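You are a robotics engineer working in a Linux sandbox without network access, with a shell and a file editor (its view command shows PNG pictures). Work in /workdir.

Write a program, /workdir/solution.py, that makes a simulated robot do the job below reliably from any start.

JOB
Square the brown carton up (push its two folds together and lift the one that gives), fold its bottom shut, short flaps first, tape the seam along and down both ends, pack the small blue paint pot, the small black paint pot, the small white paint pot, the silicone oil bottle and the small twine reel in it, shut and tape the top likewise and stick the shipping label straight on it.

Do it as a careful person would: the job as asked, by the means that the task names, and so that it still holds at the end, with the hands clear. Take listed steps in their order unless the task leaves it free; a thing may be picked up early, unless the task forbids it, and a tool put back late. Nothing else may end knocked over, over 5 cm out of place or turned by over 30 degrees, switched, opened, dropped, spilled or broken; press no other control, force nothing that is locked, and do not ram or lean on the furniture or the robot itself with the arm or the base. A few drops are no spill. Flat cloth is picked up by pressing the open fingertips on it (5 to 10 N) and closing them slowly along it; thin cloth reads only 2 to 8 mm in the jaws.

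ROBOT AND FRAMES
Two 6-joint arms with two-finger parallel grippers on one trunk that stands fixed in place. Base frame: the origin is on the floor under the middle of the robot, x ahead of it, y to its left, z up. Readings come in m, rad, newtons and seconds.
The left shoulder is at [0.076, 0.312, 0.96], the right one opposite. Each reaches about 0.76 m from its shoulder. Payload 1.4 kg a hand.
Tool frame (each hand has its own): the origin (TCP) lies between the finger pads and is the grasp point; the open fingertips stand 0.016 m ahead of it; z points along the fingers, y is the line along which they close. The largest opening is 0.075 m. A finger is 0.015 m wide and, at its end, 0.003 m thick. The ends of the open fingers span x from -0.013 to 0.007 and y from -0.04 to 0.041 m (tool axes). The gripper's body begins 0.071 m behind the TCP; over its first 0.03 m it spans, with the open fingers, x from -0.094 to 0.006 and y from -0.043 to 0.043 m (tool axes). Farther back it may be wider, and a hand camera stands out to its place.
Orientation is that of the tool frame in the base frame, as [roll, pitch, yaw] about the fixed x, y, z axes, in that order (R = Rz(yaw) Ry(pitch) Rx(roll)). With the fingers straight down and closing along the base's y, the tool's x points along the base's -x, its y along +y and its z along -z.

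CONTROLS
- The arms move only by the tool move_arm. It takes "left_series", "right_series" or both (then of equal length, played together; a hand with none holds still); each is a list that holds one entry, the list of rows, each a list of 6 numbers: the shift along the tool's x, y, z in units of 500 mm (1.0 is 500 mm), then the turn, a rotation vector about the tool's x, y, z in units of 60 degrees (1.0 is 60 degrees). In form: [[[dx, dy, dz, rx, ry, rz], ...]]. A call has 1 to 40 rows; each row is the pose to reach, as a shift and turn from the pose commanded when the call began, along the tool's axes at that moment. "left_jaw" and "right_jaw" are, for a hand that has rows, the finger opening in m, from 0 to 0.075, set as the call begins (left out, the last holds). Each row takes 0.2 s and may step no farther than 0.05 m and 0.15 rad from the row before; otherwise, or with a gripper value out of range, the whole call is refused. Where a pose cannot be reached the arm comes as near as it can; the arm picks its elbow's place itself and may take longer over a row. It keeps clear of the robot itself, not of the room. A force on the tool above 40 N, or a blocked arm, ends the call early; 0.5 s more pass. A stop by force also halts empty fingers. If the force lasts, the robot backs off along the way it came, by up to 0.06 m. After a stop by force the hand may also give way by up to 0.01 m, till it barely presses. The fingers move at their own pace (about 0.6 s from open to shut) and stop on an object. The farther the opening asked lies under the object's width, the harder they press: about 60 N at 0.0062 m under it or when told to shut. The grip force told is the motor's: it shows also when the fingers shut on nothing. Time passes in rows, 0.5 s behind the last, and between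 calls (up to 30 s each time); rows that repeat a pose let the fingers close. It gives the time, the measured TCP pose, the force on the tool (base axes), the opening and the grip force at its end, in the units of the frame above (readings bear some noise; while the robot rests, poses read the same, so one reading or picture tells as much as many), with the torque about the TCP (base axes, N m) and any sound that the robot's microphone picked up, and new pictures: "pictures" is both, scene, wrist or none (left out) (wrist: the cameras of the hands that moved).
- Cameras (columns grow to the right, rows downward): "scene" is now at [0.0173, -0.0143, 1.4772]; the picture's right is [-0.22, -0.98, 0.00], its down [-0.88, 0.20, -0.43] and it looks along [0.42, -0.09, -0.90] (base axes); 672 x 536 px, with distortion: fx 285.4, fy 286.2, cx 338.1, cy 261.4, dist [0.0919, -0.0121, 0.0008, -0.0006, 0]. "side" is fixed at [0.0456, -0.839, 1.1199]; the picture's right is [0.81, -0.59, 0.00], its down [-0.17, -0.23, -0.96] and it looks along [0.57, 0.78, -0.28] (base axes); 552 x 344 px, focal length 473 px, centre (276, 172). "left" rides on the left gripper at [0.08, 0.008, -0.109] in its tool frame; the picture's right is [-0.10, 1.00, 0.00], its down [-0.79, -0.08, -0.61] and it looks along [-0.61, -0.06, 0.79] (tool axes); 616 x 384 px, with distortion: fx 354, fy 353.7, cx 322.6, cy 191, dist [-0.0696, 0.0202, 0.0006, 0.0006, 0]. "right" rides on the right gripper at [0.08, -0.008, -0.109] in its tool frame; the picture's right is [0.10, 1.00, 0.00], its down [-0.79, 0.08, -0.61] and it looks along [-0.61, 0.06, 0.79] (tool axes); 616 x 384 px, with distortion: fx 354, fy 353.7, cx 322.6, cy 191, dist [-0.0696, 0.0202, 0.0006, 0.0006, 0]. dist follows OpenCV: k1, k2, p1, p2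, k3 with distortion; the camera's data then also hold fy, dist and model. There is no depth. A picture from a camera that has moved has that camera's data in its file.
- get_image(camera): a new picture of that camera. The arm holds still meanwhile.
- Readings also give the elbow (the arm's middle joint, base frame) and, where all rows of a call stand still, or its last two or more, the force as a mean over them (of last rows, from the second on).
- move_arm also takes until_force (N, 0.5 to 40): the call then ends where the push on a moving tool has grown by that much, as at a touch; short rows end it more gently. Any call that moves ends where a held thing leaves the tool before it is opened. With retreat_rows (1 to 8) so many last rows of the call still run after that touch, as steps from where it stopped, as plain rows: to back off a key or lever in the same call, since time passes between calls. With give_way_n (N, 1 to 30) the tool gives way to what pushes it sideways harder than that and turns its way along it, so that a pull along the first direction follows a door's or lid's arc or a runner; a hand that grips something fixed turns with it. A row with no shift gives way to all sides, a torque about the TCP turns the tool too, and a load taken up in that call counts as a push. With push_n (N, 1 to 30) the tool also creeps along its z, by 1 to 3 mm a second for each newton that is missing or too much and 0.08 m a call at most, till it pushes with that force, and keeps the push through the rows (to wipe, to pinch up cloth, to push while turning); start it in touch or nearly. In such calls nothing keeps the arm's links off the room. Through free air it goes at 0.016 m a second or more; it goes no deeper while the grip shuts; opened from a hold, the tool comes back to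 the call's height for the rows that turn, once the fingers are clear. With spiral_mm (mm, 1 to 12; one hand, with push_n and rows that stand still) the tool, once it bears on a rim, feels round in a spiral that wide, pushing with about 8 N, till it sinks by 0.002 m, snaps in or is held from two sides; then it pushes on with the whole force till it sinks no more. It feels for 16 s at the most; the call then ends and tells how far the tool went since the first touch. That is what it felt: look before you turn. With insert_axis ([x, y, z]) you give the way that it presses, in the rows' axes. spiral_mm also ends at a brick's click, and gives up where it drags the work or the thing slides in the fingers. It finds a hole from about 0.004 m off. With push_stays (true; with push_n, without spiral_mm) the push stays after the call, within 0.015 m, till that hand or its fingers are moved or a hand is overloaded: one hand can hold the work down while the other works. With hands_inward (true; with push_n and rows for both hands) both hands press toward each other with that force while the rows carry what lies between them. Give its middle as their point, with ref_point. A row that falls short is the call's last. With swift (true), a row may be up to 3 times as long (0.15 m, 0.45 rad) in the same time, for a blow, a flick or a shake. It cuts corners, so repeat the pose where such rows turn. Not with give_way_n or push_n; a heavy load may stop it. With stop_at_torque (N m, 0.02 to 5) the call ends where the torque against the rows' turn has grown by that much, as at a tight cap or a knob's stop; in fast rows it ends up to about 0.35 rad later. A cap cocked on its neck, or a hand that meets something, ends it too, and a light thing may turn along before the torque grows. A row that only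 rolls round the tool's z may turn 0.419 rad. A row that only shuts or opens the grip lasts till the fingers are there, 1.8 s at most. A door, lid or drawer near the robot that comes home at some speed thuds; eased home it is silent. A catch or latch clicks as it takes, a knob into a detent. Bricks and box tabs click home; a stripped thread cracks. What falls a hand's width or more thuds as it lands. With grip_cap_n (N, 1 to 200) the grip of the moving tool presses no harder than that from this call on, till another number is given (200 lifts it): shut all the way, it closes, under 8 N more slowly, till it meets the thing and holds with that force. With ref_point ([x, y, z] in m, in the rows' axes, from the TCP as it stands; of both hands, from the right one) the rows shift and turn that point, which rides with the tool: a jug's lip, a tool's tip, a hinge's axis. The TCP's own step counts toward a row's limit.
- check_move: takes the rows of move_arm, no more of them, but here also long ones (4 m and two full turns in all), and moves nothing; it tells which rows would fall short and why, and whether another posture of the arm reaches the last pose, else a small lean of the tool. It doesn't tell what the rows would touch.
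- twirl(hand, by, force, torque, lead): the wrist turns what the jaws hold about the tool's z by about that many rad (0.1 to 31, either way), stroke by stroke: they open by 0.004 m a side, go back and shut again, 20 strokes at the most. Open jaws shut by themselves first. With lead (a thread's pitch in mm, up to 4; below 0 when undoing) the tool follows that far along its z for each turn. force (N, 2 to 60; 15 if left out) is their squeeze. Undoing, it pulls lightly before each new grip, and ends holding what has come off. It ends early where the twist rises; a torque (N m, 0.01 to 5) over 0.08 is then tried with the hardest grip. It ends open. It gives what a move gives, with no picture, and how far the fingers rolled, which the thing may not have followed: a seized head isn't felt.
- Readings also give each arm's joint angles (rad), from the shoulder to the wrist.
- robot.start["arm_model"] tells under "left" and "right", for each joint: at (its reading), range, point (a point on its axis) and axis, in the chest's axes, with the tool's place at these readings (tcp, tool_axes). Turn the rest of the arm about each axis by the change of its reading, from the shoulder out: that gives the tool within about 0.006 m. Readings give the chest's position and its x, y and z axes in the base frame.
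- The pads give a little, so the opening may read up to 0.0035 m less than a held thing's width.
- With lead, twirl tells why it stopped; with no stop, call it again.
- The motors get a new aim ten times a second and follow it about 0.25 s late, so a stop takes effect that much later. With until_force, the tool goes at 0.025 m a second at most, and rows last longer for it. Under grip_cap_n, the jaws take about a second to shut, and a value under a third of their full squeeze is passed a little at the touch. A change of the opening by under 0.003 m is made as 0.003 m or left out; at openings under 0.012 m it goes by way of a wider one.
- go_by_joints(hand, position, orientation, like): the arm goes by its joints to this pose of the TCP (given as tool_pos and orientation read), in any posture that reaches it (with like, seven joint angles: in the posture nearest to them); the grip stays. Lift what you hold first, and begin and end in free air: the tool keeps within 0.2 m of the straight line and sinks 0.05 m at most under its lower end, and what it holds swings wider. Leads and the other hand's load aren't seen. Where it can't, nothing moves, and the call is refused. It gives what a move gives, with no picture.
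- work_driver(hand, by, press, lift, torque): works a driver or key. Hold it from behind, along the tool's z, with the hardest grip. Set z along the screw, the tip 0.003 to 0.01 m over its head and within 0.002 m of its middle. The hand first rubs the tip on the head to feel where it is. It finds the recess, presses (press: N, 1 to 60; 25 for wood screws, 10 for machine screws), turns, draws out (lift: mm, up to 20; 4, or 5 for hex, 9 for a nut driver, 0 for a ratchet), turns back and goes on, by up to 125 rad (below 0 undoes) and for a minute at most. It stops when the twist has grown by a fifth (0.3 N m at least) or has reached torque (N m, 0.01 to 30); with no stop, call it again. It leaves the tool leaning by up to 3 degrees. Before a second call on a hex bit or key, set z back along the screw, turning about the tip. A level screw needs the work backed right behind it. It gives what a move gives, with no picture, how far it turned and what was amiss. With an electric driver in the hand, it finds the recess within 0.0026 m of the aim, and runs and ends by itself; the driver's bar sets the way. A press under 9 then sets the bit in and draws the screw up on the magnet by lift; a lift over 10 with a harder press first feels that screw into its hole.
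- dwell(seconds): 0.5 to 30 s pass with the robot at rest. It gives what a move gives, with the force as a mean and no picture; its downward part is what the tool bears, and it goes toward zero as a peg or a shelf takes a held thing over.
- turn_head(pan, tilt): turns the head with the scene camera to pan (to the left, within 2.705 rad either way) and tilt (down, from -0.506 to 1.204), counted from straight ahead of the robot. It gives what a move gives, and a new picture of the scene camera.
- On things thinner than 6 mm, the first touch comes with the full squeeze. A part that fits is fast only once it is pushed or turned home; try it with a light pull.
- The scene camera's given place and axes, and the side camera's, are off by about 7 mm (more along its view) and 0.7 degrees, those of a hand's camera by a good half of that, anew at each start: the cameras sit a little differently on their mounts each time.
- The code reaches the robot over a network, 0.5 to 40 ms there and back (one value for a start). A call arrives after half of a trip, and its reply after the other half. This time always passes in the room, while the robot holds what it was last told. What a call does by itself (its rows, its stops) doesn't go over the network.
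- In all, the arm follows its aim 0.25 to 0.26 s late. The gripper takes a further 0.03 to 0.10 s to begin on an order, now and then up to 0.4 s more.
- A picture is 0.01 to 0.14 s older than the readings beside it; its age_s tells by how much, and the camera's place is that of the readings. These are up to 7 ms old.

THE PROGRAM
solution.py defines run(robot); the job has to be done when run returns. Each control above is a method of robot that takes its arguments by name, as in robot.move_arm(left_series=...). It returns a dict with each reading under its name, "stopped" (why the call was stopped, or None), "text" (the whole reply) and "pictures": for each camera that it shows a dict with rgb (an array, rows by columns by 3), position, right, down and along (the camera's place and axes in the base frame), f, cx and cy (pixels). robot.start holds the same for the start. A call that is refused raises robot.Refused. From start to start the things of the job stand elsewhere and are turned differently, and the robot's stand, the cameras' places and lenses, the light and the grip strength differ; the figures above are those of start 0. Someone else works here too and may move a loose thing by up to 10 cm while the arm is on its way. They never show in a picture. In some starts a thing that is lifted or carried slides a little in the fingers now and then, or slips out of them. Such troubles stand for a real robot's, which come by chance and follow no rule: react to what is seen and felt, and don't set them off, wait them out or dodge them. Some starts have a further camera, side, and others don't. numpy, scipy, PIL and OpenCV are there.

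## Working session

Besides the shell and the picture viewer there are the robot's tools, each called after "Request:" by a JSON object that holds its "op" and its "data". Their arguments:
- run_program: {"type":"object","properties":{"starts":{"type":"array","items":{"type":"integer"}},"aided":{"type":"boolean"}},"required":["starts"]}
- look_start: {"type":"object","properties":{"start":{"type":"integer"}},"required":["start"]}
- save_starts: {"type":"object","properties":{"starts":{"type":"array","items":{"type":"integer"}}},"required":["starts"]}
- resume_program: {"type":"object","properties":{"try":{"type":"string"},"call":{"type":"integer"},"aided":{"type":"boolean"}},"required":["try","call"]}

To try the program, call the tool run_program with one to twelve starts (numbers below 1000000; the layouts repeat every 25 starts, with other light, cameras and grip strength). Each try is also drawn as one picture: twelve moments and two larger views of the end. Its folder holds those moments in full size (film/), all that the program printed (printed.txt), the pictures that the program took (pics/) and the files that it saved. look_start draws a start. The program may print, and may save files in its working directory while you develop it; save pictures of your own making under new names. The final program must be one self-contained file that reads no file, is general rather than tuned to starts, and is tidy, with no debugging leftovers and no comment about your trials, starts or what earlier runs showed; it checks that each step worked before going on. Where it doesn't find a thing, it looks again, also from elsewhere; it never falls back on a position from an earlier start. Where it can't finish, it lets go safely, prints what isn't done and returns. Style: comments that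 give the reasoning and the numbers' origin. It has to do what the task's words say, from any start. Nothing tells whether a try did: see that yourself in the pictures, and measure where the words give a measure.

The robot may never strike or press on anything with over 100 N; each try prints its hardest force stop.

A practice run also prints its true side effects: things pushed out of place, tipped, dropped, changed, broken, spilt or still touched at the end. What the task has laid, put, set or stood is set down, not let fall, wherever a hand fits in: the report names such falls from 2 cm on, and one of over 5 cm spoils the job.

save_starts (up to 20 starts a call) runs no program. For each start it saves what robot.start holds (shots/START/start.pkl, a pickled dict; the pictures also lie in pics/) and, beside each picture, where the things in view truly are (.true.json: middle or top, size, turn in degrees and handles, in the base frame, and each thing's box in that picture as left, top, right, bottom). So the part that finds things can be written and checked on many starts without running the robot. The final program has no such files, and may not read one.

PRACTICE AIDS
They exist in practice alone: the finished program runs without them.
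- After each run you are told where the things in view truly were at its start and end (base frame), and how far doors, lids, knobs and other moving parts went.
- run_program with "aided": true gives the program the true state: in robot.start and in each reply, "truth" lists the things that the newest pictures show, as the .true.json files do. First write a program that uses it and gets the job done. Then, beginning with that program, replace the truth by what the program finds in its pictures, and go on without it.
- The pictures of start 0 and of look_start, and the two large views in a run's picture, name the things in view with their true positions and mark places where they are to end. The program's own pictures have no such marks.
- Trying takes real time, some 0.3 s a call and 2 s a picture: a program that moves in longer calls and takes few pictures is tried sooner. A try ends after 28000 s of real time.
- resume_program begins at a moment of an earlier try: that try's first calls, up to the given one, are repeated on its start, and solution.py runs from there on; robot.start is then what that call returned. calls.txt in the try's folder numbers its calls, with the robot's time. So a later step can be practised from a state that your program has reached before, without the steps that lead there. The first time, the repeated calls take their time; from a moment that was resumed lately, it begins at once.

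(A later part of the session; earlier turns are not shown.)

View /workdir/v/m.png

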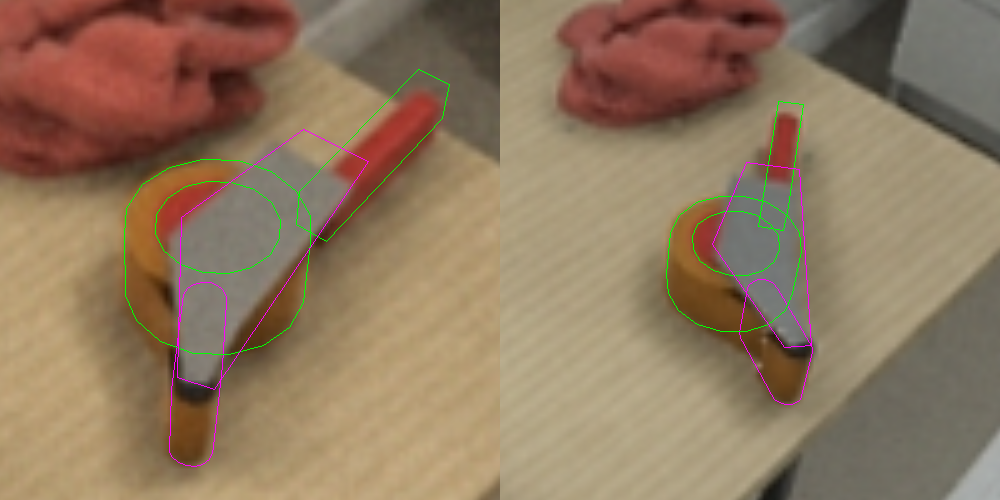

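```bash
cd /workdir && grep -n "plain_grip\|move_gun\|PLAIN_GRIPS\|put_gun_back\|take_gun\|search(" src/*.py | grep -v "^src/dev" ; sed -n '/^class Load/,/^class Posture/p' src/p1_arm.py; sed -n '/    def steps/,/    def back_off/p' src/p5_job.py; sed -n '/^def check(/,/^def /p' src/dev.py | cut -c1-300
```

```text
src/p1_arm.py:513:            row = re.search(r'row (\d+)', stopped)
src/p1_arm.py:540:        short = {arm: re.search(r'row (\d+).*short by ([\d.]+) m and ([\d.]+) rad', str(text))
src/p3_things.py:141:def search(picture, model, middle, reach, turns=(0,), shape=(), slack=()):
src/p4_bench.py:16:PLAIN_GRIPS = [frame([0.025, 0, -0.002], axes(Ry(-tilt) @ -UP, [-1, 0, 0])) for tilt in (0, 12, 24, 36)]
src/p4_bench.py:150:            seen = search(each, model, middle, reach, turns, shape, slack)
src/p4_bench.py:271:        lying = max((search(picture, self.lying_model, self.lying, (0.14, 0.14), range(-30, 31, 15), [square], [8])
src/p4_bench.py:273:        upright = search(picture, standing.model, self.lying @ frame([0.05, 0, 0]),
src/p4_bench.py:310:    def take_gun(self, grip, free=None):
src/p4_bench.py:385:    def plain_grip(self, *places):
src/p4_bench.py:386:        return self.right.choose(PLAIN_GRIPS, lambda grip: [moved(place @ grip, UP * z) for place in places
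src/p4_bench.py:391:        picture, grips = self.eye.scene(), (self.plain_grip(self.gun), WORKING_GRIP)
src/p5_job.py:121:        self.move_gun(self.gun_rest)
src/p5_job.py:148:    def move_gun(self, place):
src/p5_job.py:149:        self.take_gun(self.plain_grip(self.gun, place))
src/p5_job.py:156:    def put_gun_back(self):
src/p5_job.py:157:        self.move_gun(self.gun_home)
src/p5_job.py:569:        self.take_gun(WORKING_GRIP, free=[right])
src/p5_job.py:972:                ('get the label straight', self.check_label), ('put the tape gun back', self.put_gun_back)]
class Load:
    """What a hand carries: balls that hold it, its weight and its middle, in tool axes."""

    def __init__(self, balls=(), weight=0.0, middle=ZERO):
        self.balls, self.weight, self.middle = np.reshape(balls, (-1, 4)), weight, middle


class Posture:
    def steps(self):
        def shut(end):
            return [(f'fold the {end} flaps', self.fold_flaps),
                    (f'tape the first half of the {end} seam', self.tape_half),
                    (f'turn the carton round for the rest of the {end} seam', self.turn_round),
                    (f'tape the second half of the {end} seam', self.tape_half)]

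        return [('find the things', self.survey), ('make room', self.make_room),
                ('square the carton up', self.square_up), ('stand it up', self.set_up),
                *shut('bottom'), ('turn the carton over', self.turn_over),
                *[(f'pack the {item.name}', lambda item=item: self.pack(item)) for item in ITEMS],
                *shut('top'), ('stick the label on', self.stick_label),
                ('get the label straight', self.check_label), ('put the tape gun back', self.put_gun_back)]

    # ----- When a step does not come off -----

    def back_off(self, arm):
def check(what,seen,p,model):
    M=seen.pose; e=''; t=D.new
    try:
        if 'carton' in what:
            c=D.job.carton
            if c is None: v=t['brown carton']; e=((M[:2,3]-v['centre'][:2])*1000).round(),round(wrapped(yaw_of(M)-v['yaw']-90,180))
            else:
                P={n.split()[2]:np.array(v['pivot']) for n,v in t.items() if n.endswith('flap')}; a,b=('left','right') if 'left' in P and 'right' in P else ('front','back'); e=((M[:3,3]-(P[a]+P[b])/2)[:2]*1000).round()
        elif 'gun' in what: v=t['red tape gun']; e=((M[:3,3]-v['handles'][0])*1000).round(),round(wrapped(yaw_of(M)-v['yaw'],180))
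        elif 'label' in what: v=t['shipping label']; e=((M[:3,3]-v['centre'])*1000).round(),round(wrapped(yaw_of(M)-v['yaw']-90,180))
        else: v=[x for n,x in t.items() if what in n][0]; e=((M[:2,3]-v['centre'][:2])*1000).round(),v['tilt']
    except (KeyError,IndexError): pass
    print(f'   {D.n} {"see" if seen.clear else "SURE" if seen.sure else "UNSURE"} {what}',M[:2,3],round(yaw_of(M)),*([seen.shape.round()] if len(seen.shape) else []),f'{seen.share:.2f} {seen.score:.2f} {seen.doubt[:2].max()*1000:.1f}','e',*(e if isinstance(e,tuple) else [e]),flaps() if 'carton' in w
    keep(p,model(M,*seen.shape),what)
    if not seen.clear or KEEP: p.layers={}; pickle.dump((p.__dict__,what,M,seen.shape,t),open(f'see{D.n:04d}_{D.k:03d}.pkl','wb'))
def check_held(x,share,pics,G,G0):
```

```bash
cd /workdir; wc -l src/*.py; cat src/p5_job.py | sed -n 1,330p
```

```text
   115 src/dev.py
   565 src/p1_arm.py
   235 src/p2_picture.py
   271 src/p3_things.py
   404 src/p4_bench.py
  1042 src/p5_job.py
  2632 total
from p4_bench import *  #dev

# ---------------------------------------------------------------------------------------------
# The job's steps
# ---------------------------------------------------------------------------------------------

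TRIES = 4
FLAT_FOLDS = HALF_LENGTH, -HALF_LENGTH - 2 * HALF_WIDTH  # y of the flat carton's two folds

ITEM_JAW, ITEM_GRIP = 0.07, 20  # that force carries the items and dents none
# The right hand packs with its camera to the right and raised. In the carton's right half that
# stays above the right flap. For each item: x, y in the carton and the hand's lean from the wall.
PACKING_AIM = aim(0, 9, 180)
SLOTS = (0.044, -0.076, 14), (-0.044, -0.076, -14), (0.044, -0.01, 14), (-0.01, -0.041, 0), (-0.045, -0.006, -14)
LABEL_ASIDE = -0.022  # on the near half of the top, as the card on the bench shows it


class Roller:
    """Guides the gun's roller in the plane of the seam: y along it, z up from the upper creases.

    Tape sticks only under 3 N or more, and 8 N on a wall slide the held carton. The force readings are too
    rough for that, so the joints' springs are set for the force, with their friction allowed for.
    """
    TOP = CARD + ROLLER_RADIUS

    def __init__(self, arm, carton, grip, aside):
        self.arm, self.carton, self.grip, self.aside, self.part = arm, carton, grip, aside, app(inv(grip), ROLLER)
        self.last, self.friction, self.steering = arm.angles, np.zeros(6), np.zeros(3)

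    def pose(self, y, z):
        """The tool's pose with the gun nose down and its roller at y, z. It leans as the wrist needs."""
        R = self.carton.pose[:3, :3] @ Rx(-np.interp(y, [-0.11, -0.05, 0.04], [0, 2, 15])) @ axes([-1, 0, 0], -UP)
        return touching(self.carton.point(self.aside, y, z), R, ROLLER) @ self.grip

    @property
    def place(self):
        return app(inv(self.carton.pose), app(self.arm.pose, self.part)) - [self.aside, 0, self.carton.rim]

    def move(self, y, z, push=ZERO):
        """One step toward y, z: with this push along it, and steered by the last miss across it."""
        arm, pose, normal = self.arm, self.pose(y, z), push / max(np.linalg.norm(push), 1e-9)
        angles = arm.solve(pose)[0]
        self.friction += (abs(angles - self.last) / 0.008).clip(0, 1) * (np.sign(angles - self.last) * FRICTION
                                                                         - self.friction)
        self.last = angles
        self.steering -= 0.4 * normal * (normal @ self.steering)
        force = self.carton.pose[:3, :3] @ (push + self.steering)
        before = arm.rig.heard.count('rip')  #dev
        arm.rig.play({arm: [arm.target(pose, force, self.part, self.friction / SERVO)]}, 0.008)
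        miss = self.place - [0, y, z]
        print(f'({normal[1] + normal[2]:.0f}', *(self.place * 1000).round().astype(int), end='r' * (arm.rig.heard.count('rip') - before) + ') ') if VERBOSE else 0  #dev
        if np.abs(miss).max() > 0.045:
            raise Trouble('the roller has lost the carton')
        self.steering = (self.steering - 80 * (miss - normal * (normal @ miss))).clip(-3, 3)

    def climb(self, z):
        """Set the tape on the right wall at z and roll up it on to the top. Returns y at the wall."""
        push, self.last = np.array([0, 6.0, 0]), self.arm.angles
        for share in (0.5, 1, 1):
            self.move(self.place[1], z, share * push)
        wall = self.place[1]
        if abs(wall + HALF_LENGTH + ROLLER_RADIUS) > 0.025:
            raise Trouble('the roller does not meet the wall')
        while self.place[2] < -0.014 and z < 0.01:
            z += 0.01 if z < -0.025 else 0.005
            self.move(wall, z, push)
            wall += (self.place[1] - wall).clip(-0.004, 0.004) / 2
        # Pushed over the edge it would spring ahead by 10 mm for each newton, so it is lifted round.
        for ahead, z in ((0, z), (0, 0.012), (0.004, self.TOP + 0.01), (0.024, self.TOP + 0.012)):
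            self.move(wall + ahead, z)
        for _ in range(4):
            # It bears safely once its axle is 13 mm in from the edge.
            if self.place[1] < wall + ROLLER_RADIUS + 0.013:
                self.move(wall + 0.03, self.TOP + 0.012)
        for push in (4, 8):
            self.move(max(self.place[1], wall + 0.032), self.TOP, -push * UP)
        return wall

    def run(self, end):
        start = self.place[1]
        for y in np.linspace(start, end, 2 + int(abs(end - start) / 0.014))[1:]:
            if self.place[2] < 0:
                raise Trouble('the roller has run off the top')
            self.move(y, self.place[2], -8 * UP)


class Job(Workplace):
    def __init__(self, robot):
        super().__init__(robot)
        self.flat_goal = self.home = self.in_hand = self.taken_at = None
        self.turning = False  # while the carton is being turned over
        self.misses = 0  # how often the present step has gone wrong
        # The roller has to be within 15 mm of the seam. Pressed down, it runs 12 mm nearer than it is aimed;
        # where a strip has not taken, the next one is aimed 8 mm to one side, then to the other.
        self.asides = [0.012, 0.02, 0.004]

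    # ----- Squaring up -----

    def lean_at_fold(self, arm, flat):
        """How a hand best leans (heading, tilt, roll) with its fingertips at its fold, and the merit.

        The hands lean outward by about 45 degrees, so that the walls can rise between them, and
        they should face the folds as squarely as their reach allows.
        """
        boxes = self.clutter('carton')
        if arm is self.left:
            y, best = FLAT_FOLDS[0] + 0.011, (-75, 42)
            leans = itertools.product(range(-90, -29, 10), range(30, 61, 6), (-90, 90))
            boxes.append(block(flat, WALL + 2 * FLAP, 2 * HALF_LENGTH, 2 * HALF_WIDTH))
        else:
            y, best = FLAT_FOLDS[1] - 0.017, (62, 45)
            leans = itertools.product((26, 35, 44, 53, 62, 75), (38, 45), (90, -90))
        return arm.choose(leans, lambda lean: [touching(app(flat, [0, y, z]), flat[:3, :3] @ aim(*lean))
                                               for z in (0, 0.04)], boxes, behind=0,
                          cost=lambda lean: abs(lean[0] - best[0]) / 600 + abs(lean[1] - best[1]) / 300)

    def make_room(self):
        """Lay the gun out of the way, and choose where the carton is squared and where it stands."""
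        self.park()
        self.gun_rest = self.rest_for_gun()
        self.move_gun(self.gun_rest)

        def cost(flat):
            # The fingertips need bare bench at both folds; the items' mat goes up to 0.055 m beyond them.
            edge = min(app(flat, [0, y, 0])[0] for y in FLAT_FOLDS) - self.edge - 0.04
            mat = min(block(flat, WALL + 2 * FLAP, 2 * HALF_LENGTH, 1).distance(pose[:3, 3])
                      for pose in self.items.values()) - 0.07
            # Standing the carton up is easiest from x = 0.49, y = -0.18; nearer, the trunk is in the way.
            return (np.interp(flat[0, 3], [0.4, 0.43, 0.49, 0.52], [0.25, 0.05, 0, 0.03]) - 20 * min(0, edge, mat)
                    + 0.2 * abs(flat[1, 3] + 0.18) + abs(yaw_of(flat)) / 600)

        places, least = itertools.product(np.arange(0.4, 0.53, 0.03), np.arange(-0.36, -0.17, 0.015),
                                          range(-20, 21, 10)), np.inf
        for flat in sorted((on_table(*place) for place in places if place[0] > self.edge + 0.08), key=cost):
            if cost(flat) < least:
                # The left hand counts more: it could knock an item over, the right one only nudge the gun.
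                total = cost(flat) - 2 * self.lean_at_fold(self.left, flat)[1] - self.lean_at_fold(self.right, flat)[1]
                if total < least:
                    self.flat_goal, least = flat, total
        # Both hands reach all of the carton at y = -0.225. To turn, it needs a circle of 0.132 m beside the mat.
        y = min(-0.225, *(pose[1, 3] - 0.19 for pose in self.items.values()))
        # Farther to the right it has to stand nearer, for the left hand's reach.
        self.home = on_table(max(np.interp(y, [-0.29, -0.225], [0.41, 0.455]), self.edge + 0.092), y, 4)
        while self.feeder_box().distance(self.home[:3, 3] + [0.02, 0, 0.03]) < 0.15:
            self.home[1, 3] -= 0.005
        if VERBOSE: print('  rest', self.gun_rest[:2, 3].round(2), round(yaw_of(self.gun_rest)), 'flat', self.flat_goal[:2, 3], round(yaw_of(self.flat_goal)), *[(self.lean_at_fold(a, self.flat_goal)[0], np.round(a.chosen, 3)) for a in self.rig.arms], 'home', self.home[:2, 3].round(3))  #dev

    def move_gun(self, place):
        self.take_gun(self.plain_grip(self.gun, place))
        self.put_gun(place)
        self.park(self.right)
        self.gun = self.track('tape gun', gun, self.gun, range(-30, 31, 10)).pose
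        if apart(self.gun, place) > 0.025 or abs(wrapped(yaw_of(self.gun) - yaw_of(place))) > 8:
            raise Trouble('the gun does not lie where it was put')

    def put_gun_back(self):
        self.move_gun(self.gun_home)

    def slide_flat(self):
        """Press the carton flat and slide it to its place; the open fingertips hold better than the bench."""
        arm, goal = self.right, self.flat_goal

        def fingers(flat, z, square=0.0):
            top = Rx(-square) @ [0, -2 * HALF_WIDTH, 0] + [0, 2 * HALF_WIDTH - 0.08, z]
            return touching(app(flat, top), flat[:3, :3] @ aim(0, 15))

        for _ in range(4):
            self.locate_lying()
            if apart(self.lying, goal) < 0.015 and abs(yaw_of(inv(goal) @ self.lying)) < 7 and self.square < 3:
                return
            self.approach(self.locate_lying,
                          lambda: arm.travel(fingers(self.lying, 0.05, self.square), self.clutter(), jaw=0.075))
            start = self.lying
            arm.lead([fingers(start, 0.025, self.square)])
            arm.go(fingers(start, 0.007, self.square / 2), fingers(start, 0.007), push=-8 * UP, step=0.01)
            # The bench's friction takes about half of the push, and the carton turns less than the hand.
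            push = 4 * (goal - start)[:3, 3] / max(apart(goal, start), 0.015) - 8 * UP
            end = fingers(goal, 0.007) @ frame(R=Rz(np.clip(yaw_of(inv(goal) @ start), -10, 10)))
            arm.go(blend(fingers(start, 0.007), end, 0.5), end, push=push, step=0.012)
            arm.lead([end], 4, push, step=0.012)
            arm.go(moved(arm.pose, UP * 0.06), step=0.015)
            # Its creases keep some of a bend that they have had.
            self.lying, self.square = goal, max(self.square - 10, 2)
            self.park(arm)
        if apart(self.locate_lying(), goal) > 0.03 or abs(yaw_of(inv(goal) @ self.lying)) > 15:
            raise Trouble('the flat carton does not slide to its place')

    def push_folds(self):
        """Press the two folds together and lift the right one, which gives."""
        left, right = self.rig.arms
        (stop, merit), ((heading, tilt, roll), _) = (self.lean_at_fold(arm, self.lying) for arm in self.rig.arms)
        if VERBOSE: print('   leans', stop, round(merit, 2), np.round(left.chosen, 3), heading, tilt, roll, np.round(right.chosen, 3))  #dev
        if merit < -0.45:
            raise Trouble('the left hand has no room at its fold')

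        def at_left(out, z):
            return touching(app(self.lying, [0, FLAT_FOLDS[0] + out, z]), self.lying[:3, :3] @ aim(*stop))

        def at_wall(angle, along, z=0.004):
            """The right fingertips that far along the right wall when it has risen by angle."""
            place = Rx(-angle) @ [0, -along, 0] + [0, -HALF_LENGTH, z]
            R = aim(heading, np.interp(angle, [40, 85, 135], [tilt, 35, 18]), roll)
            return touching(app(self.lying, place), self.lying[:3, :3] @ R)

        def hover():
            left.travel(at_left(0.011, 0.045), self.clutter(), 0, 0.015)
            # The gap between the right fingertips takes the fold's edge.
            right.travel(at_wall(0, 0.172, 0.045), self.clutter(), 0.008, 0.015)

        self.approach(self.locate_lying, hover)
        self.rig.lead([(at_left(0.011, z), at_wall(0, 0.172, z)) for z in (0.025, 0.008, -0.002)])
        inward = self.lying[:3, 1]
        # The squeeze gives the friction that lifts the fold; as the wall rises it is eased off.
        for squeeze, angle in ((4, 0), (12, 0), (12, 12), (6, 20), (2, 40))[0 if self.square < 18 else 3:]:
            lift = inward * squeeze + UP * (1 if angle else -2)
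            self.rig.play({left: [left.target(at_left(-0.001, 0.004), -inward * squeeze - 3 * UP)],
                           right: [right.target(at_wall(angle, 0.15 - angle / 13000), lift)]}, 0.012)
            trace(f'F{squeeze} a{angle}', self.lying)  #dev
        right.lead([at_wall(angle, 0.15) for angle in (55, 70, 85)], 5, step=0.012)
        trace('85', self.lying)  #dev
        # If it has only tilted up, the folds are still 0.365 m apart instead of 0.27 m.
        if np.linalg.norm(app(left.pose, TIP) - app(right.pose, TIP)) > 0.305:
            right.go(*[at_wall(angle, 0.16) for angle in (55, 30, 5)], step=0.015)
            raise Trouble('the carton has tilted instead of opening')
        # The creases spring back by 45 degrees, so they are opened that much too far. There the
        # left hand is in the way; a press on the fold keeps the carton from sliding without it.
        right.go(at_wall(90, 0.157), push=2 * inward - 9 * UP, step=0.012)
        trace('top', self.lying)  #dev
        left.go(at_left(0.02, 0.05), at_left(0.06, 0.17), step=0.02)
        self.park(left)
        trace('free', self.lying)  #dev
        right.go(*[at_wall(angle, 0.157) for angle in (105, 120, 135)], push=-9 * UP, step=0.012)
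        trace('over', self.lying)  #dev
        # On the way back 4 N balance the creases' spring, which would else shoot the carton aside.
        right.go(*[at_wall(angle, 0.157) for angle in (125, 110, 98)], push=-4 * UP, step=0.015)
        trace('back', self.lying)  #dev
        right.go(at_wall(90, 0.175), at_wall(88, 0.23), step=0.012)
        trace('off', self.lying)  #dev

    def square_up(self):
        if self.carton is not None or self.square > 68:
            return
        if self.square < 18:
            self.slide_flat()
        self.push_folds()
        self.square = 80.0
        self.park()
        self.locate_lying()
        if self.square < 68:
            raise Trouble('the carton is not square')

    def set_up(self):
        self.square_up()
        if self.carton is None:
            self.stand_up()

    def stand_up(self):
        """Pinch the upper one of the near flaps and tip the lying carton over its far edge."""
        arm, hold = self.right, FLAP - 0.022  # from the flap's crease to the pinch
        taped = self.far_flaps.any()
        beyond = CARD if taped else FLAP
        goal = self.home @ frame([-HALF_WIDTH, 0, 0])
        goal[0, 3] = max(goal[0, 3], self.edge + 0.07)

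        def pinch(slant, pulled, angle, tilt, raised=0.0):
            """For the carton pulled that far to its goal and tipped by angle, with the flap raised."""
            start = self.lying @ frame([WALL / 2 + beyond, -2 * HALF_WIDTH * np.cos(np.radians(self.square)), 0])
            edge = blend(start, goal, pulled)
            crease = edge @ frame(R=Ry(angle)) @ frame([-WALL - beyond, 0, 2 * HALF_WIDTH + 0.002], Ry(raised))
            return frame(app(crease, [-hold, 0, 0]), edge[:3, :3] @ aim(0, tilt, 90) @ Ry(slant))

        def way_in(tilt, slant):
            # The lower finger comes down behind the flap's edge and then slips under it.
            pose, back = pinch(slant, 0, 0, tilt), self.lying[:3, :3] @ [-0.04, 0, 0]
            return [moved(pose, back + UP * 0.05), moved(pose, back), pose]

        def way_up(tilt, slant):
            # The far edge trails behind up to the angle at which the carton balances on it: 59 degrees,
            # or 38 with that end shut.
            stages = ((1, 24, 54), (1, 36, 44)) if taped else ((0.6, 36, 42), (1, 45, 24))
            return [pinch(slant, *stage, 12 if taped else 15) for stage in ((0.05, 18, min(tilt + 4, 68)), *stages)]

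        def way_over(tilt, slant):
            return [pinch(slant, 1, angle, min(tilt, max(84 - angle, 24))) for angle in (48, 60, 75, 92)]

        # The hand may slant in the flap's plane, which keeps the wrist off the trunk.
        tilt, slant = arm.choose(itertools.product((70, 62, 54, 46), range(-30, 31, 10)),
                                 lambda lean: way_in(*lean) + way_up(*lean) + way_over(*lean), opening=0.06,
                                 cost=lambda lean: abs(lean[1]) / 500 - lean[0] / 400)[0]
        if VERBOSE: print('   tilt', tilt, slant, np.round(arm.chosen, 3))  #dev
        self.approach(self.locate_lying, lambda: arm.travel(way_in(tilt, slant)[0], self.clutter(), 0.06, 0.015))
        arm.lead(way_in(tilt, slant), 4)
        # The flap has to line up with the fingers as they shut, or they press the carton flat.
        arm.go(pinch(slant, 0, 0, tilt, 78 - tilt), jaw=0.02, step=0.01)
        if not 0.001 < arm.grip(0, FULL_GRIP) < 0.006:
            raise Trouble('the fingers missed the flap')
        for pose in way_up(tilt, slant):
            arm.go(pose)
            trace('tip', goal)  #dev
        # Between loose fingers the edge bears on the bench again, and they steer the carton over it.
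        arm.grip(0.02)
        arm.go(*way_over(tilt, slant), step=0.02)
        trace('up', goal)  #dev
        arm.grip(0.06)
        arm.go(moved(arm.pose, UP * 0.06), step=0.02)
        self.carton = Standing(goal @ frame([HALF_WIDTH, 0, 0]), UPRIGHT if taped else BOTTOM_UP, self.square)
        self.park()
        self.locate_carton()

    # ----- The flaps -----

    def hover_over(self, arm, pose_of, jaw=0.0):
        """Bring a hand over a pose on the carton."""
        self.approach(self.locate_carton, lambda: arm.travel(moved(pose_of(), UP * 0.035), self.clutter(), jaw, 0.015))

    def spread_near_flap(self):
        """Turning over can leave it leaning in: 5 degrees are not to be seen, but stop the short flaps."""
        arm, carton = self.right, self.carton

        def pose(x, z=0.055):
            return touching(carton.point(x, -0.02, z), carton.aim(0, 10, -90))

        self.hover_over(arm, lambda: pose(0, 0.07))
        # That bends it out by 18 degrees, of which about half stay.
        arm.lead([pose(x) for x in (0, -0.05, -0.088, -0.088)], 4)
        trace('spread', carton.pose)  #dev
        arm.go(pose(-0.04), pose(-0.03, 0.12))
        carton.flaps[NEAR] = -5

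    def pinch_flap(self, side):
```

```bash
cd /workdir; cat src/p4_bench.py
```

```text
from p3_things import *  #dev

# ---------------------------------------------------------------------------------------------
# The job: what is known of the bench, and the tape gun's handling
# ---------------------------------------------------------------------------------------------

PARKED = {'left': frame([0.2, 0.58, 1.0], aim(50, 10)), 'right': frame([0.0, -0.66, 0.98], aim(-100, 10))}
# Before anything is found: all that lies on the bench is under 0.1 m high, but for a card that
# stands at its back.
LYING_THINGS = block(on_table(0.6, 0), 0.8, 1.8, 0.09)
BACK, BACK_HEIGHT = 0.68, 0.29

# Two grips on the gun's handle, in the gun's frame. The plain one reaches it as it is found, with
# more tilt the farther off that is. The working one is turned half round, so that the wrist can hold the gun nose down at the carton;
# it needs the gun to lie turned outward.
PLAIN_GRIPS = [frame([0.025, 0, -0.002], axes(Ry(-tilt) @ -UP, [-1, 0, 0])) for tilt in (0, 12, 24, 36)]
WORKING_GRIP = frame([0.048, 0, -0.005], axes(Ry(-15) @ -UP, [1, 0, 0]))
HANDLE = 0.014, 0.028  # what the opening reads on it
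FULL_GRIP = 200

STARTED, SPRUNG = 22, 50  # a flap that has been bent to 45 or 90 degrees springs back to these
FOLDED = 33  # from this angle on, a fingertip takes a long flap down without sliding the carton
BOTTOM_UP, UPRIGHT = 0.177, 0.101  # height of the upper creases, on open flaps and on the bottom
# Edges of the fingers from tip to root: the four of the shut pair, and the back of one open finger.
SHUT_EDGES = np.array([[(tip, side * 0.003, 0.016), (root, side * 0.018, -0.04)]
                       for tip, root in ((-0.012, -0.058), (0.006, 0.006)) for side in (-1, 1)])
OPEN_EDGE = np.array([[(-0.003, -0.0405, 0.016), (-0.003, -0.0595, -0.04)]])


class Standing:
    """The standing carton: its frame on the bench, its upper creases' height, its flaps' angles."""

    def __init__(self, pose, rim, square):
        self.pose, self.rim, self.square, self.flaps = pose, rim, square, OPEN.copy()

    def plates(self, pose, square, *flaps):
        return carton_plates(pose @ frame(UP * (self.rim - WALL / 2)), square, flaps,
                             OPEN if self.rim == BOTTOM_UP else SHUT)

    def model(self, pose, *shape):
        return card(self.plates(pose, *shape))

    def box(self):
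        above = FLAP * np.cos(np.radians(min(self.flaps.min(), 85)))
        skew = HALF_WIDTH * abs(np.cos(np.radians(self.square)))
        return block(self.pose, 2 * HALF_WIDTH + CARD, 2 * (HALF_LENGTH + skew) + CARD, self.rim + above)

    def in_view(self):
        """The flaps whose angles a picture can tell: the long ones hide the short ones once they lean."""
        return (NEAR, FAR) if self.flaps[[NEAR, FAR]].max() > 15 else (NEAR, FAR, LEFT, RIGHT)

    def outline(self, picture, side=None, angle=None):
        """The pixels that the carton covers, or would cover with one flap at another angle."""
        flaps = np.where(np.arange(4) == side, angle, self.flaps)
        return picture.draw([plate.corners() for plate in self.plates(self.pose, self.square, *flaps)]) > 0

    def raised_flaps(self, picture):
        """The flaps' angles, put right where card shows beyond the outline as a raised flap would."""
        flaps = self.flaps.copy()
        beyond = (cv2.dilate(self.outline(picture).astype(np.uint8), np.ones((5, 5))) == 0) & ~picture.hidden
        for side, angle in itertools.product(self.in_view(), (SPRUNG, STARTED, 0)):
            only = beyond & self.outline(picture, side, angle)
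            if angle < self.flaps[side] - 15 and only.sum() > 25 and picture.layer('card')[only].mean() > 0.75:
                flaps[side] = angle
        return flaps

    def point(self, x, y, z=0.0):
        """A point in the carton's axes, with z counted from the upper creases."""
        return app(self.pose, [x, y, self.rim + z])

    def aim(self, heading, tilt, roll=0.0):
        return self.pose[:3, :3] @ aim(heading, tilt, roll)

    def flap(self, side, angle=0.0):
        """A frame in the middle of a flap's crease: z along the flap, x out of its outer face."""
        return self.pose @ carton_wall(side, self.square) @ frame(UP * self.rim, Ry(-angle))

    def way_down(self, side, last):
        """Angles 8 degrees apart for a finger that folds a flap, from well outside of it."""
        return range(last, int(self.flaps[side]) - 16, -8)[::-1]

    def folding(self, side, angle, R, place, reach=0.056, edges=SHUT_EDGES):
        """The tool pose in which a finger holds a flap at this angle, at a place along its crease.

        At first the finger's slanting edge bears on the flap's free edge, which presses the carton
        down and keeps it from sliding. Once the flap lies along the finger, the tip takes over.
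        """
        flap, runs = self.flap(side, angle), edges[:, 1] - edges[:, 0]
        seen = runs @ R.T @ self.flap(side)[:3, :3]
        slants = np.degrees(np.arctan2(-seen[:, 0], seen[:, 2]))
        k = slants.argmax()
        if angle >= slants[k]:
            return touching(app(flap, [0, place, reach]), R, edges[k, 0])
        share = (FLAP - reach) / np.hypot(seen[k, 0], seen[k, 2])
        return touching(app(flap, [0, place + share * seen[k, 1], FLAP]), R, edges[k, 0] + share * runs[k])


class Workplace:
    """Keeps track of the things on the bench, and finds them again when they have moved."""

    def __init__(self, robot):
        self.rig = Rig(robot)
        self.left, self.right = self.rig.arms
        self.eye = Eye(self.rig)
        self.edge = None
        self.lying, self.square, self.far_flaps = None, 2.0, OPEN  # the carton while it does not stand
        self.carton = None
        self.gun = self.gun_home = self.gun_rest = self.grip = None
        self.feeder = None
        self.items = {}

    def feeder_box(self):
        return Box(self.feeder @ frame([0.015, 0, -LABEL_HEIGHT / 2]), [0.145, 0.12, LABEL_HEIGHT])

    def clutter(self, *without):
        """Boxes round all that is on the bench, but for the things named."""
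        if self.edge is None:
            return [LYING_THINGS, block(on_table(BACK + 0.2, -0.15), 0.4, 0.8, BACK_HEIGHT)]
        boxes = {'back': block(on_table(max(BACK, self.edge + 0.44) + 0.2, -0.15), 0.4, 0.8, BACK_HEIGHT),
                 'feeder': self.feeder_box()}
        if self.carton is not None:
            boxes['carton'] = self.carton.box()
        else:
            corners = np.concatenate([plate.corners() for plate in lying_plates(frame(), self.square, self.far_flaps)])
            low, high = corners.min(0), corners.max(0)
            boxes['carton'] = Box(self.lying @ frame((low + high) / 2), high - low)
        if self.grip is None:
            boxes['handle'] = Box(self.gun, [0.12, 0.022, 0.03])
            boxes['gun'] = Box(self.gun @ frame([0.16, 0.018, 0]), [0.17, 0.125, 2 * GUN_HEIGHT])
        for item, pose in self.items.items():
            boxes[item] = block(pose, item.width, item.width, item.height)
        return [box for name, box in boxes.items() if name not in without]

    def park(self, *arms):
        """Move hands out of the head camera's view."""
        for arm in arms or self.rig.arms:
            if apart(arm.pose, PARKED[arm.name]) > 0.06:
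                arm.travel(PARKED[arm.name], self.clutter())

    def find(self, what, model, middle, reach, turns=(0,), shape=(), slack=(), picture=None, free=None):
        """Search for a thing; if that fails, again with the free hands parked and the head turned."""
        def pictures():
            yield picture or self.eye.scene()
            self.park(*(self.rig.arms if free is None else free))
            for head in (HEAD, *OTHER_HEADS):
                yield self.eye.scene(head)

        sightings = []
        for each in pictures():
            seen = search(each, model, middle, reach, turns, shape, slack)
            check(what, seen, each, model)  #dev
            if seen.clear:
                return seen
            sightings += [seen] * seen.sure
        if not sightings:
            raise Trouble(f'the {what} is not to be seen')
        return max(sightings, key=lambda seen: seen.share)

    def track(self, what, model, pose, turns=(0,), shape=(), slack=(), hand=None, picture=None, free=None):
        """Measure a thing where it was last, with a hand's camera if one is given, or else search."""
        near = self.eye.take(hand.name) if hand else picture or self.eye.scene()
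        seen = measure([near], model, pose, shape, slack)
        check(what, seen, near, model)  #dev
        if seen.clear:
            return seen
        # Someone else may have moved it by 0.1 m.
        return self.find(what, model, pose, (0.14, 0.14), turns, shape, slack, None if hand else near, free)

    def approach(self, locate, hover):
        """Bring the hands near a thing, and again if it has moved meanwhile or they had to leave."""
        pose = locate(False)
        for _ in range(3):
            hover()
            hands = [arm.pose for arm in self.rig.arms]
            before, pose = pose, locate(True)
            if apart(pose, before) < 0.012 and np.linalg.norm(turn_between(pose, before)) < 0.15:
                if any(apart(arm.pose, hand) > 0.02 for arm, hand in zip(self.rig.arms, hands)):
                    hover()
                return
        raise Trouble('it does not stay in its place')

    def lying_model(self, pose, square):
        return card(lying_plates(pose, square, self.far_flaps))

    def locate_lying(self, near=False):
        seen = self.track('carton', self.lying_model, self.lying, range(-30, 31, 10), [self.square],
                          [0.1 if self.square < 3 else 8])
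        self.lying, self.square = seen.pose, seen.shape[0]
        return self.lying

    def locate_carton(self, near=False, free=None):
        """With a hand near it, less of the carton is seen, so its shape is then taken as known."""
        carton, picture = self.carton, self.eye.scene()
        for _ in range(2):
            seen = self.track('carton', carton.model, carton.pose, range(-75, 91, 15), [carton.square, *carton.flaps],
                              [1] * 5 if near else [5, 6, 6, 6, 6], picture=picture, free=free)
            carton.pose, carton.square, carton.flaps, picture = seen.pose, seen.shape[0], seen.shape[1:], seen.pictures[0]
            expected, carton.flaps = carton.flaps, carton.raised_flaps(picture)
            if (carton.flaps == expected).all():
                break
            print('   OPEN', carton.flaps.round())  #dev
        return carton.pose

    def locate_item(self, item, hand=None, picture=None):
        seen = self.track(item.name, item.model, self.items[item], hand=hand, picture=picture)
        # Whether it stands on the mat or beside it makes 4 mm in its measured place.
        foot = ground(seen.pictures[0], *seen.pose[:2, 3])[0]
        if abs(foot[2, 3] - seen.pose[2, 3]) > MAT / 2:
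            foot[:3, 3] = measure(seen.pictures, item.model, foot).pose[:3, 3]
        self.items[item] = foot
        return foot

    def look_at_end(self):
        """A picture of the standing carton's right end and top, from the right hand's camera."""
        arm, carton = self.right, self.carton
        # The camera sees this place, in tool axes, from 0.3 m and just clear of the fingertips.
        in_view = np.array([-0.05, 0, 0.16])
        poses = [touching(carton.point(0, -HALF_LENGTH, -0.03), carton.aim(heading, tilt), in_view)
                 for heading in (80, 70, 60, 50) for tilt in (38, 30, 22)]
        arm.travel(arm.choose(poses, lambda pose: [pose], self.clutter())[0], self.clutter(), 0.075)
        picture = self.eye.take('right')
        self.park(arm)
        return picture

    def tape_on_end(self, picture):
        """Places (x, z from the bench) in a 4 mm grid on the right end wall that show tape."""
        grid = cuboid(np.arange(-0.1, 0.1, 0.004), [-HALF_LENGTH - CARD / 2], np.arange(0, self.carton.rim - 0.004, 0.004))
        taped = grid[picture.at(picture.layer('tape'), picture.project(app(self.carton.pose, grid))) > 0.5]
        keep(picture, self.carton.model(self.carton.pose, 90, *self.carton.flaps), 'end'); print('   end', len(taped), *((taped.min(0), taped.max(0), np.median(taped, axis=0)) if len(taped) else ()))  #dev
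        return taped[:, ::2]

    def see_flaps(self):
        """From above, a half-raised long flap hides in the carton's outline; from the end it shows."""
        carton = self.carton
        self.locate_carton()
        pictures = [self.eye.scene(), self.look_at_end()]

        def agreement(side, angle):
            # Of angles that the pictures cannot tell apart, the one that was expected wins.
            return sum((picture.layer('card') - 0.5)[carton.outline(picture, side, angle) & ~picture.hidden].sum()
                       for picture in pictures) - abs(angle - carton.flaps[side])

        for side in 2 * carton.in_view():
            carton.flaps[side] = max([carton.flaps[side], *range(0, 91, 6)], key=lambda angle: agreement(side, angle))
        print('   flaps', carton.flaps.round(), flaps()); [keep(p, carton.model(carton.pose, carton.square, *carton.flaps), 'flaps') for p in pictures]  #dev

    def see_which_way_up(self):
        """With its bottom taped it has one outline whichever way up it is; the tape on its end tells."""
        if self.carton is None:
            self.carton = Standing(self.lying @ frame([-FLAP / 2, 0, 0]), UPRIGHT, 90.0)
        self.carton = Standing(self.carton.pose, BOTTOM_UP, 90.0)
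        self.carton.flaps = SHUT.copy()
        self.park()
        pose = self.find('carton', self.carton.model, self.carton.pose, (0.15, 0.15), range(-75, 91, 15),
                         [90, *SHUT], [3] * 5).pose
        self.carton.pose = pose
        taped = self.tape_on_end(self.look_at_end())
        if len(taped) < 30:
            raise Trouble("no tape is seen on the carton's end")
        x, z = np.median(taped, axis=0)
        if z < 0.05:
            self.carton = Standing(pose, UPRIGHT, 90.0)
        elif z < 0.11 and x > 0:
            self.carton, self.lying, self.square = None, pose @ frame([FLAP / 2, 0, 0]), 90.0
        elif z < 0.11:
            raise Trouble('the carton lies with its opening away from the hands')

    def see_open_carton(self):
        """While all its flaps are open it may lie, flat or squared to any degree, or stand."""
        picture, standing = self.eye.scene(), Standing(self.lying, BOTTOM_UP, 85.0)
        lying = max((search(picture, self.lying_model, self.lying, (0.14, 0.14), range(-30, 31, 15), [square], [8])
                     for square in (2, 25, 50, 75, 100)), key=lambda seen: seen.merit)
        upright = search(picture, standing.model, self.lying @ frame([0.05, 0, 0]),
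                         (0.16, 0.14), range(-30, 31, 15), [85, *OPEN], [8] * 5)
        check('carton', lying, picture, self.lying_model); print('   upright', round(upright.merit, 2), round(lying.merit, 2))  #dev
        if not (lying.sure or upright.sure):
            raise Trouble('the carton is not to be seen')
        if upright.merit > lying.merit:
            self.carton, standing.pose, standing.square = standing, upright.pose, upright.shape[0]
        else:
            self.lying, self.square = lying.pose, max(lying.shape[0], 2)

    def survey(self):
        """Calibrate on the flat carton, then find everything else."""
        self.park()
        flat = self.find('flat carton', flat_carton, on_table(0.45, -0.18), (0.2, 0.2), range(-40, 41, 10)).pose
        scenes, views = [self.eye.scene()], []
        flat = measure(scenes, flat_carton, flat).pose
        for arm in self.rig.arms:
            outline = app(flat, RING * [0.14, 0.2, 0] + [0, -HALF_WIDTH, 0])
            for angles in self.eye.viewpoints(arm, outline, self.clutter()):
                arm.travel(arm.posture(angles).tools[0], self.clutter(), jaw=0)
                picture = self.eye.take(arm.name)
                views.append((arm, arm.angles, picture))
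            self.park(arm)
        scenes.append(self.eye.scene())
        again = measure(scenes[1:], flat_carton, flat)
        if not again.sure or apart(again.pose, flat) > 0.003:
            raise Trouble('the carton was moved during the calibration')
        self.lying = self.eye.calibrate(flat, scenes, views)
        picture = self.eye.scene()
        self.gun = self.gun_home = self.find('tape gun', gun, frame([0.44, -0.56, TABLE + GUN_HEIGHT]),
                                             (0.2, 0.24), range(-40, 41, 10), picture=picture).pose
        self.feeder = self.find('label', feeder, frame([0.6, 0.1, TABLE + LABEL_HEIGHT]), (0.2, 0.3),
                                range(-30, 31, 15), picture=picture).pose
        self.items = {item: self.find(item.name, item.model, frame([0.44, 0.12, TABLE + MAT]), (0.24, 0.32),
                                      picture=picture).pose for item in ITEMS}
        self.edge = bench_edge(picture)

    def take_gun(self, grip, free=None):
        arm = self.right

        def locate(near):
            self.gun = self.track('tape gun', gun, self.gun, range(-30, 31, 10), hand=near and arm, free=free).pose
            return self.gun

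        def hover():
            arm.travel(moved(self.gun @ grip, UP * 0.07), self.clutter(), jaw=0.06)

        self.approach(locate, hover)
        pose = self.gun @ grip
        arm.lead([moved(pose, UP * z) for z in (0.045, 0.025, 0.01, 0, 0)], step=0.012)
        if not HANDLE[0] < arm.grip(0, FULL_GRIP) < HANDLE[1]:
            raise Trouble("the fingers missed the gun's handle")
        self.hold_gun(grip)
        trace_gun('grip')  #dev
        arm.go(moved(pose, UP * 0.02), moved(pose, UP * 0.1), step=0.02)
        trace_gun('lifted')  #dev
        self.feel_gun()

    def hold_gun(self, grip):
        self.grip = grip
        self.right.load = Load(np.c_[app(inv(grip), GUN_BALLS[:, :3]), GUN_BALLS[:, 3]], GUN_WEIGHT,
                               app(inv(grip), GUN_MIDDLE))

    def feel_gun(self):
        if self.right.opening < HANDLE[0]:
            raise Trouble('the gun has slipped out of the fingers')

    def see_gun_in_hand(self):
        """Correct the grip by how the held gun is seen; it can slide and turn between the pads.

        The head sees the arm's own error too. Returns a grip that makes up for that, for use near here.
        """
        pictures = [self.eye.scene(), self.eye.take('right')]
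        tool, (head, hand) = self.right.pose, [picture.pose for picture in pictures]
        shifts = cuboid(*[np.arange(-0.012, 0.013, 0.003)] * 2, [0])

        def held(grip):
            return gun(tool @ inv(grip))

        def fitted(grip):
            pictures[0].pose = head
            shift = pictures[0].best_shift(held(grip), shifts)[0]
            pictures[0].pose = moved(head, -shift)
            # The pads' normal is the tool's y, so it slides along x and z and turns about y.
            x, _, share = fit(pictures, lambda x: held(grip @ twist(x[:6])),
                              [0.008, 0.001, 0.004, 0.015, 0.06, 0.015, 0.004, 0.004, 0.004],
                              (0.016, 0.01, 0.006, 0.004), lambda x: [moved(head, -shift - x[6:]), hand])
            print('   droop', np.degrees(turn_between(self.grip, grip)).round(), 'arm', ((shift + x[6:]) * 1000).round()); check_held(x[:6], share, pictures, tool @ inv(grip @ twist(x[:6])), tool @ inv(self.grip))  #dev
            return share, grip @ twist(x[:6]), shift + x[6:]

        # Its weight turns it by 2.5 degrees in the pads. Another angle has to fit clearly better.
        best = max((self.grip @ frame(R=Ry(droop)) for droop in range(-24, 25, 4)),
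                   key=lambda grip: pictures[0].best_shift(held(grip), shifts)[1]
                   + pictures[1].best_shift(held(grip), ZERO[None])[1])
        usual, other = fitted(self.grip @ frame([0, 0, 0.002], Ry(2.5))), fitted(best)
        share, grip, shift = other if other[0] > usual[0] + 0.06 else usual
        if share < 0.4:
            raise Trouble('the gun is not as expected in the hand')
        self.hold_gun(grip)
        return grip @ inv(moved(tool, shift)) @ tool

    def put_gun(self, place):
        arm, pose = self.right, place @ self.grip
        arm.travel(moved(pose, UP * 0.09), self.clutter())
        self.feel_gun()
        arm.lead([moved(pose, UP * 0.04), moved(pose, UP * 0.012)])
        # With the weight no longer allowed for, the soft arm lets the gun down on the bench.
        arm.load, self.grip, self.gun = Load(), None, place
        arm.go(pose, step=0.01)
        arm.grip(0.06)
        arm.go(moved(pose, UP * 0.09))

    def plain_grip(self, *places):
        return self.right.choose(PLAIN_GRIPS, lambda grip: [moved(place @ grip, UP * z) for place in places
                                                            for z in (0, 0.07)])[0]

    def rest_for_gun(self):
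        """A bare place, as far to the right as can be, at which both grips reach the gun."""
        picture, grips = self.eye.scene(), (self.plain_grip(self.gun), WORKING_GRIP)
        bare = np.maximum(picture.layer('bench'), picture.draw([points for points, _ in gun(self.gun)]) > 0)
        head = np.r_[RING * 0.06 + ROLL, RING[::2] * 0.03 + ROLLER, RING[::2] * 0.03 + [0.19, -0.01, 0]]
        places = [frame([x, y, TABLE + GUN_HEIGHT], Rz(yaw)) for x, y, yaw
                  in itertools.product(np.arange(0.22, 0.43, 0.02), np.arange(-0.77, -0.52, 0.02), range(0, 46, 5))]

        def cost(place):
            taken = 1 - picture.at(bare, picture.project(app(place, head - UP * GUN_HEIGHT))).mean()
            return 2 * taken + 0.7 * app(place, ROLL)[1]

        # The gun rests on its roll, which has to be well on the bench.
        return self.right.choose([place for place in places if app(place, ROLL)[0] > self.edge + 0.065],
                                 lambda place: [moved(place @ grip, UP * z) for grip in grips for z in (0, 0.07)],
                                 cost=cost)[0]
```

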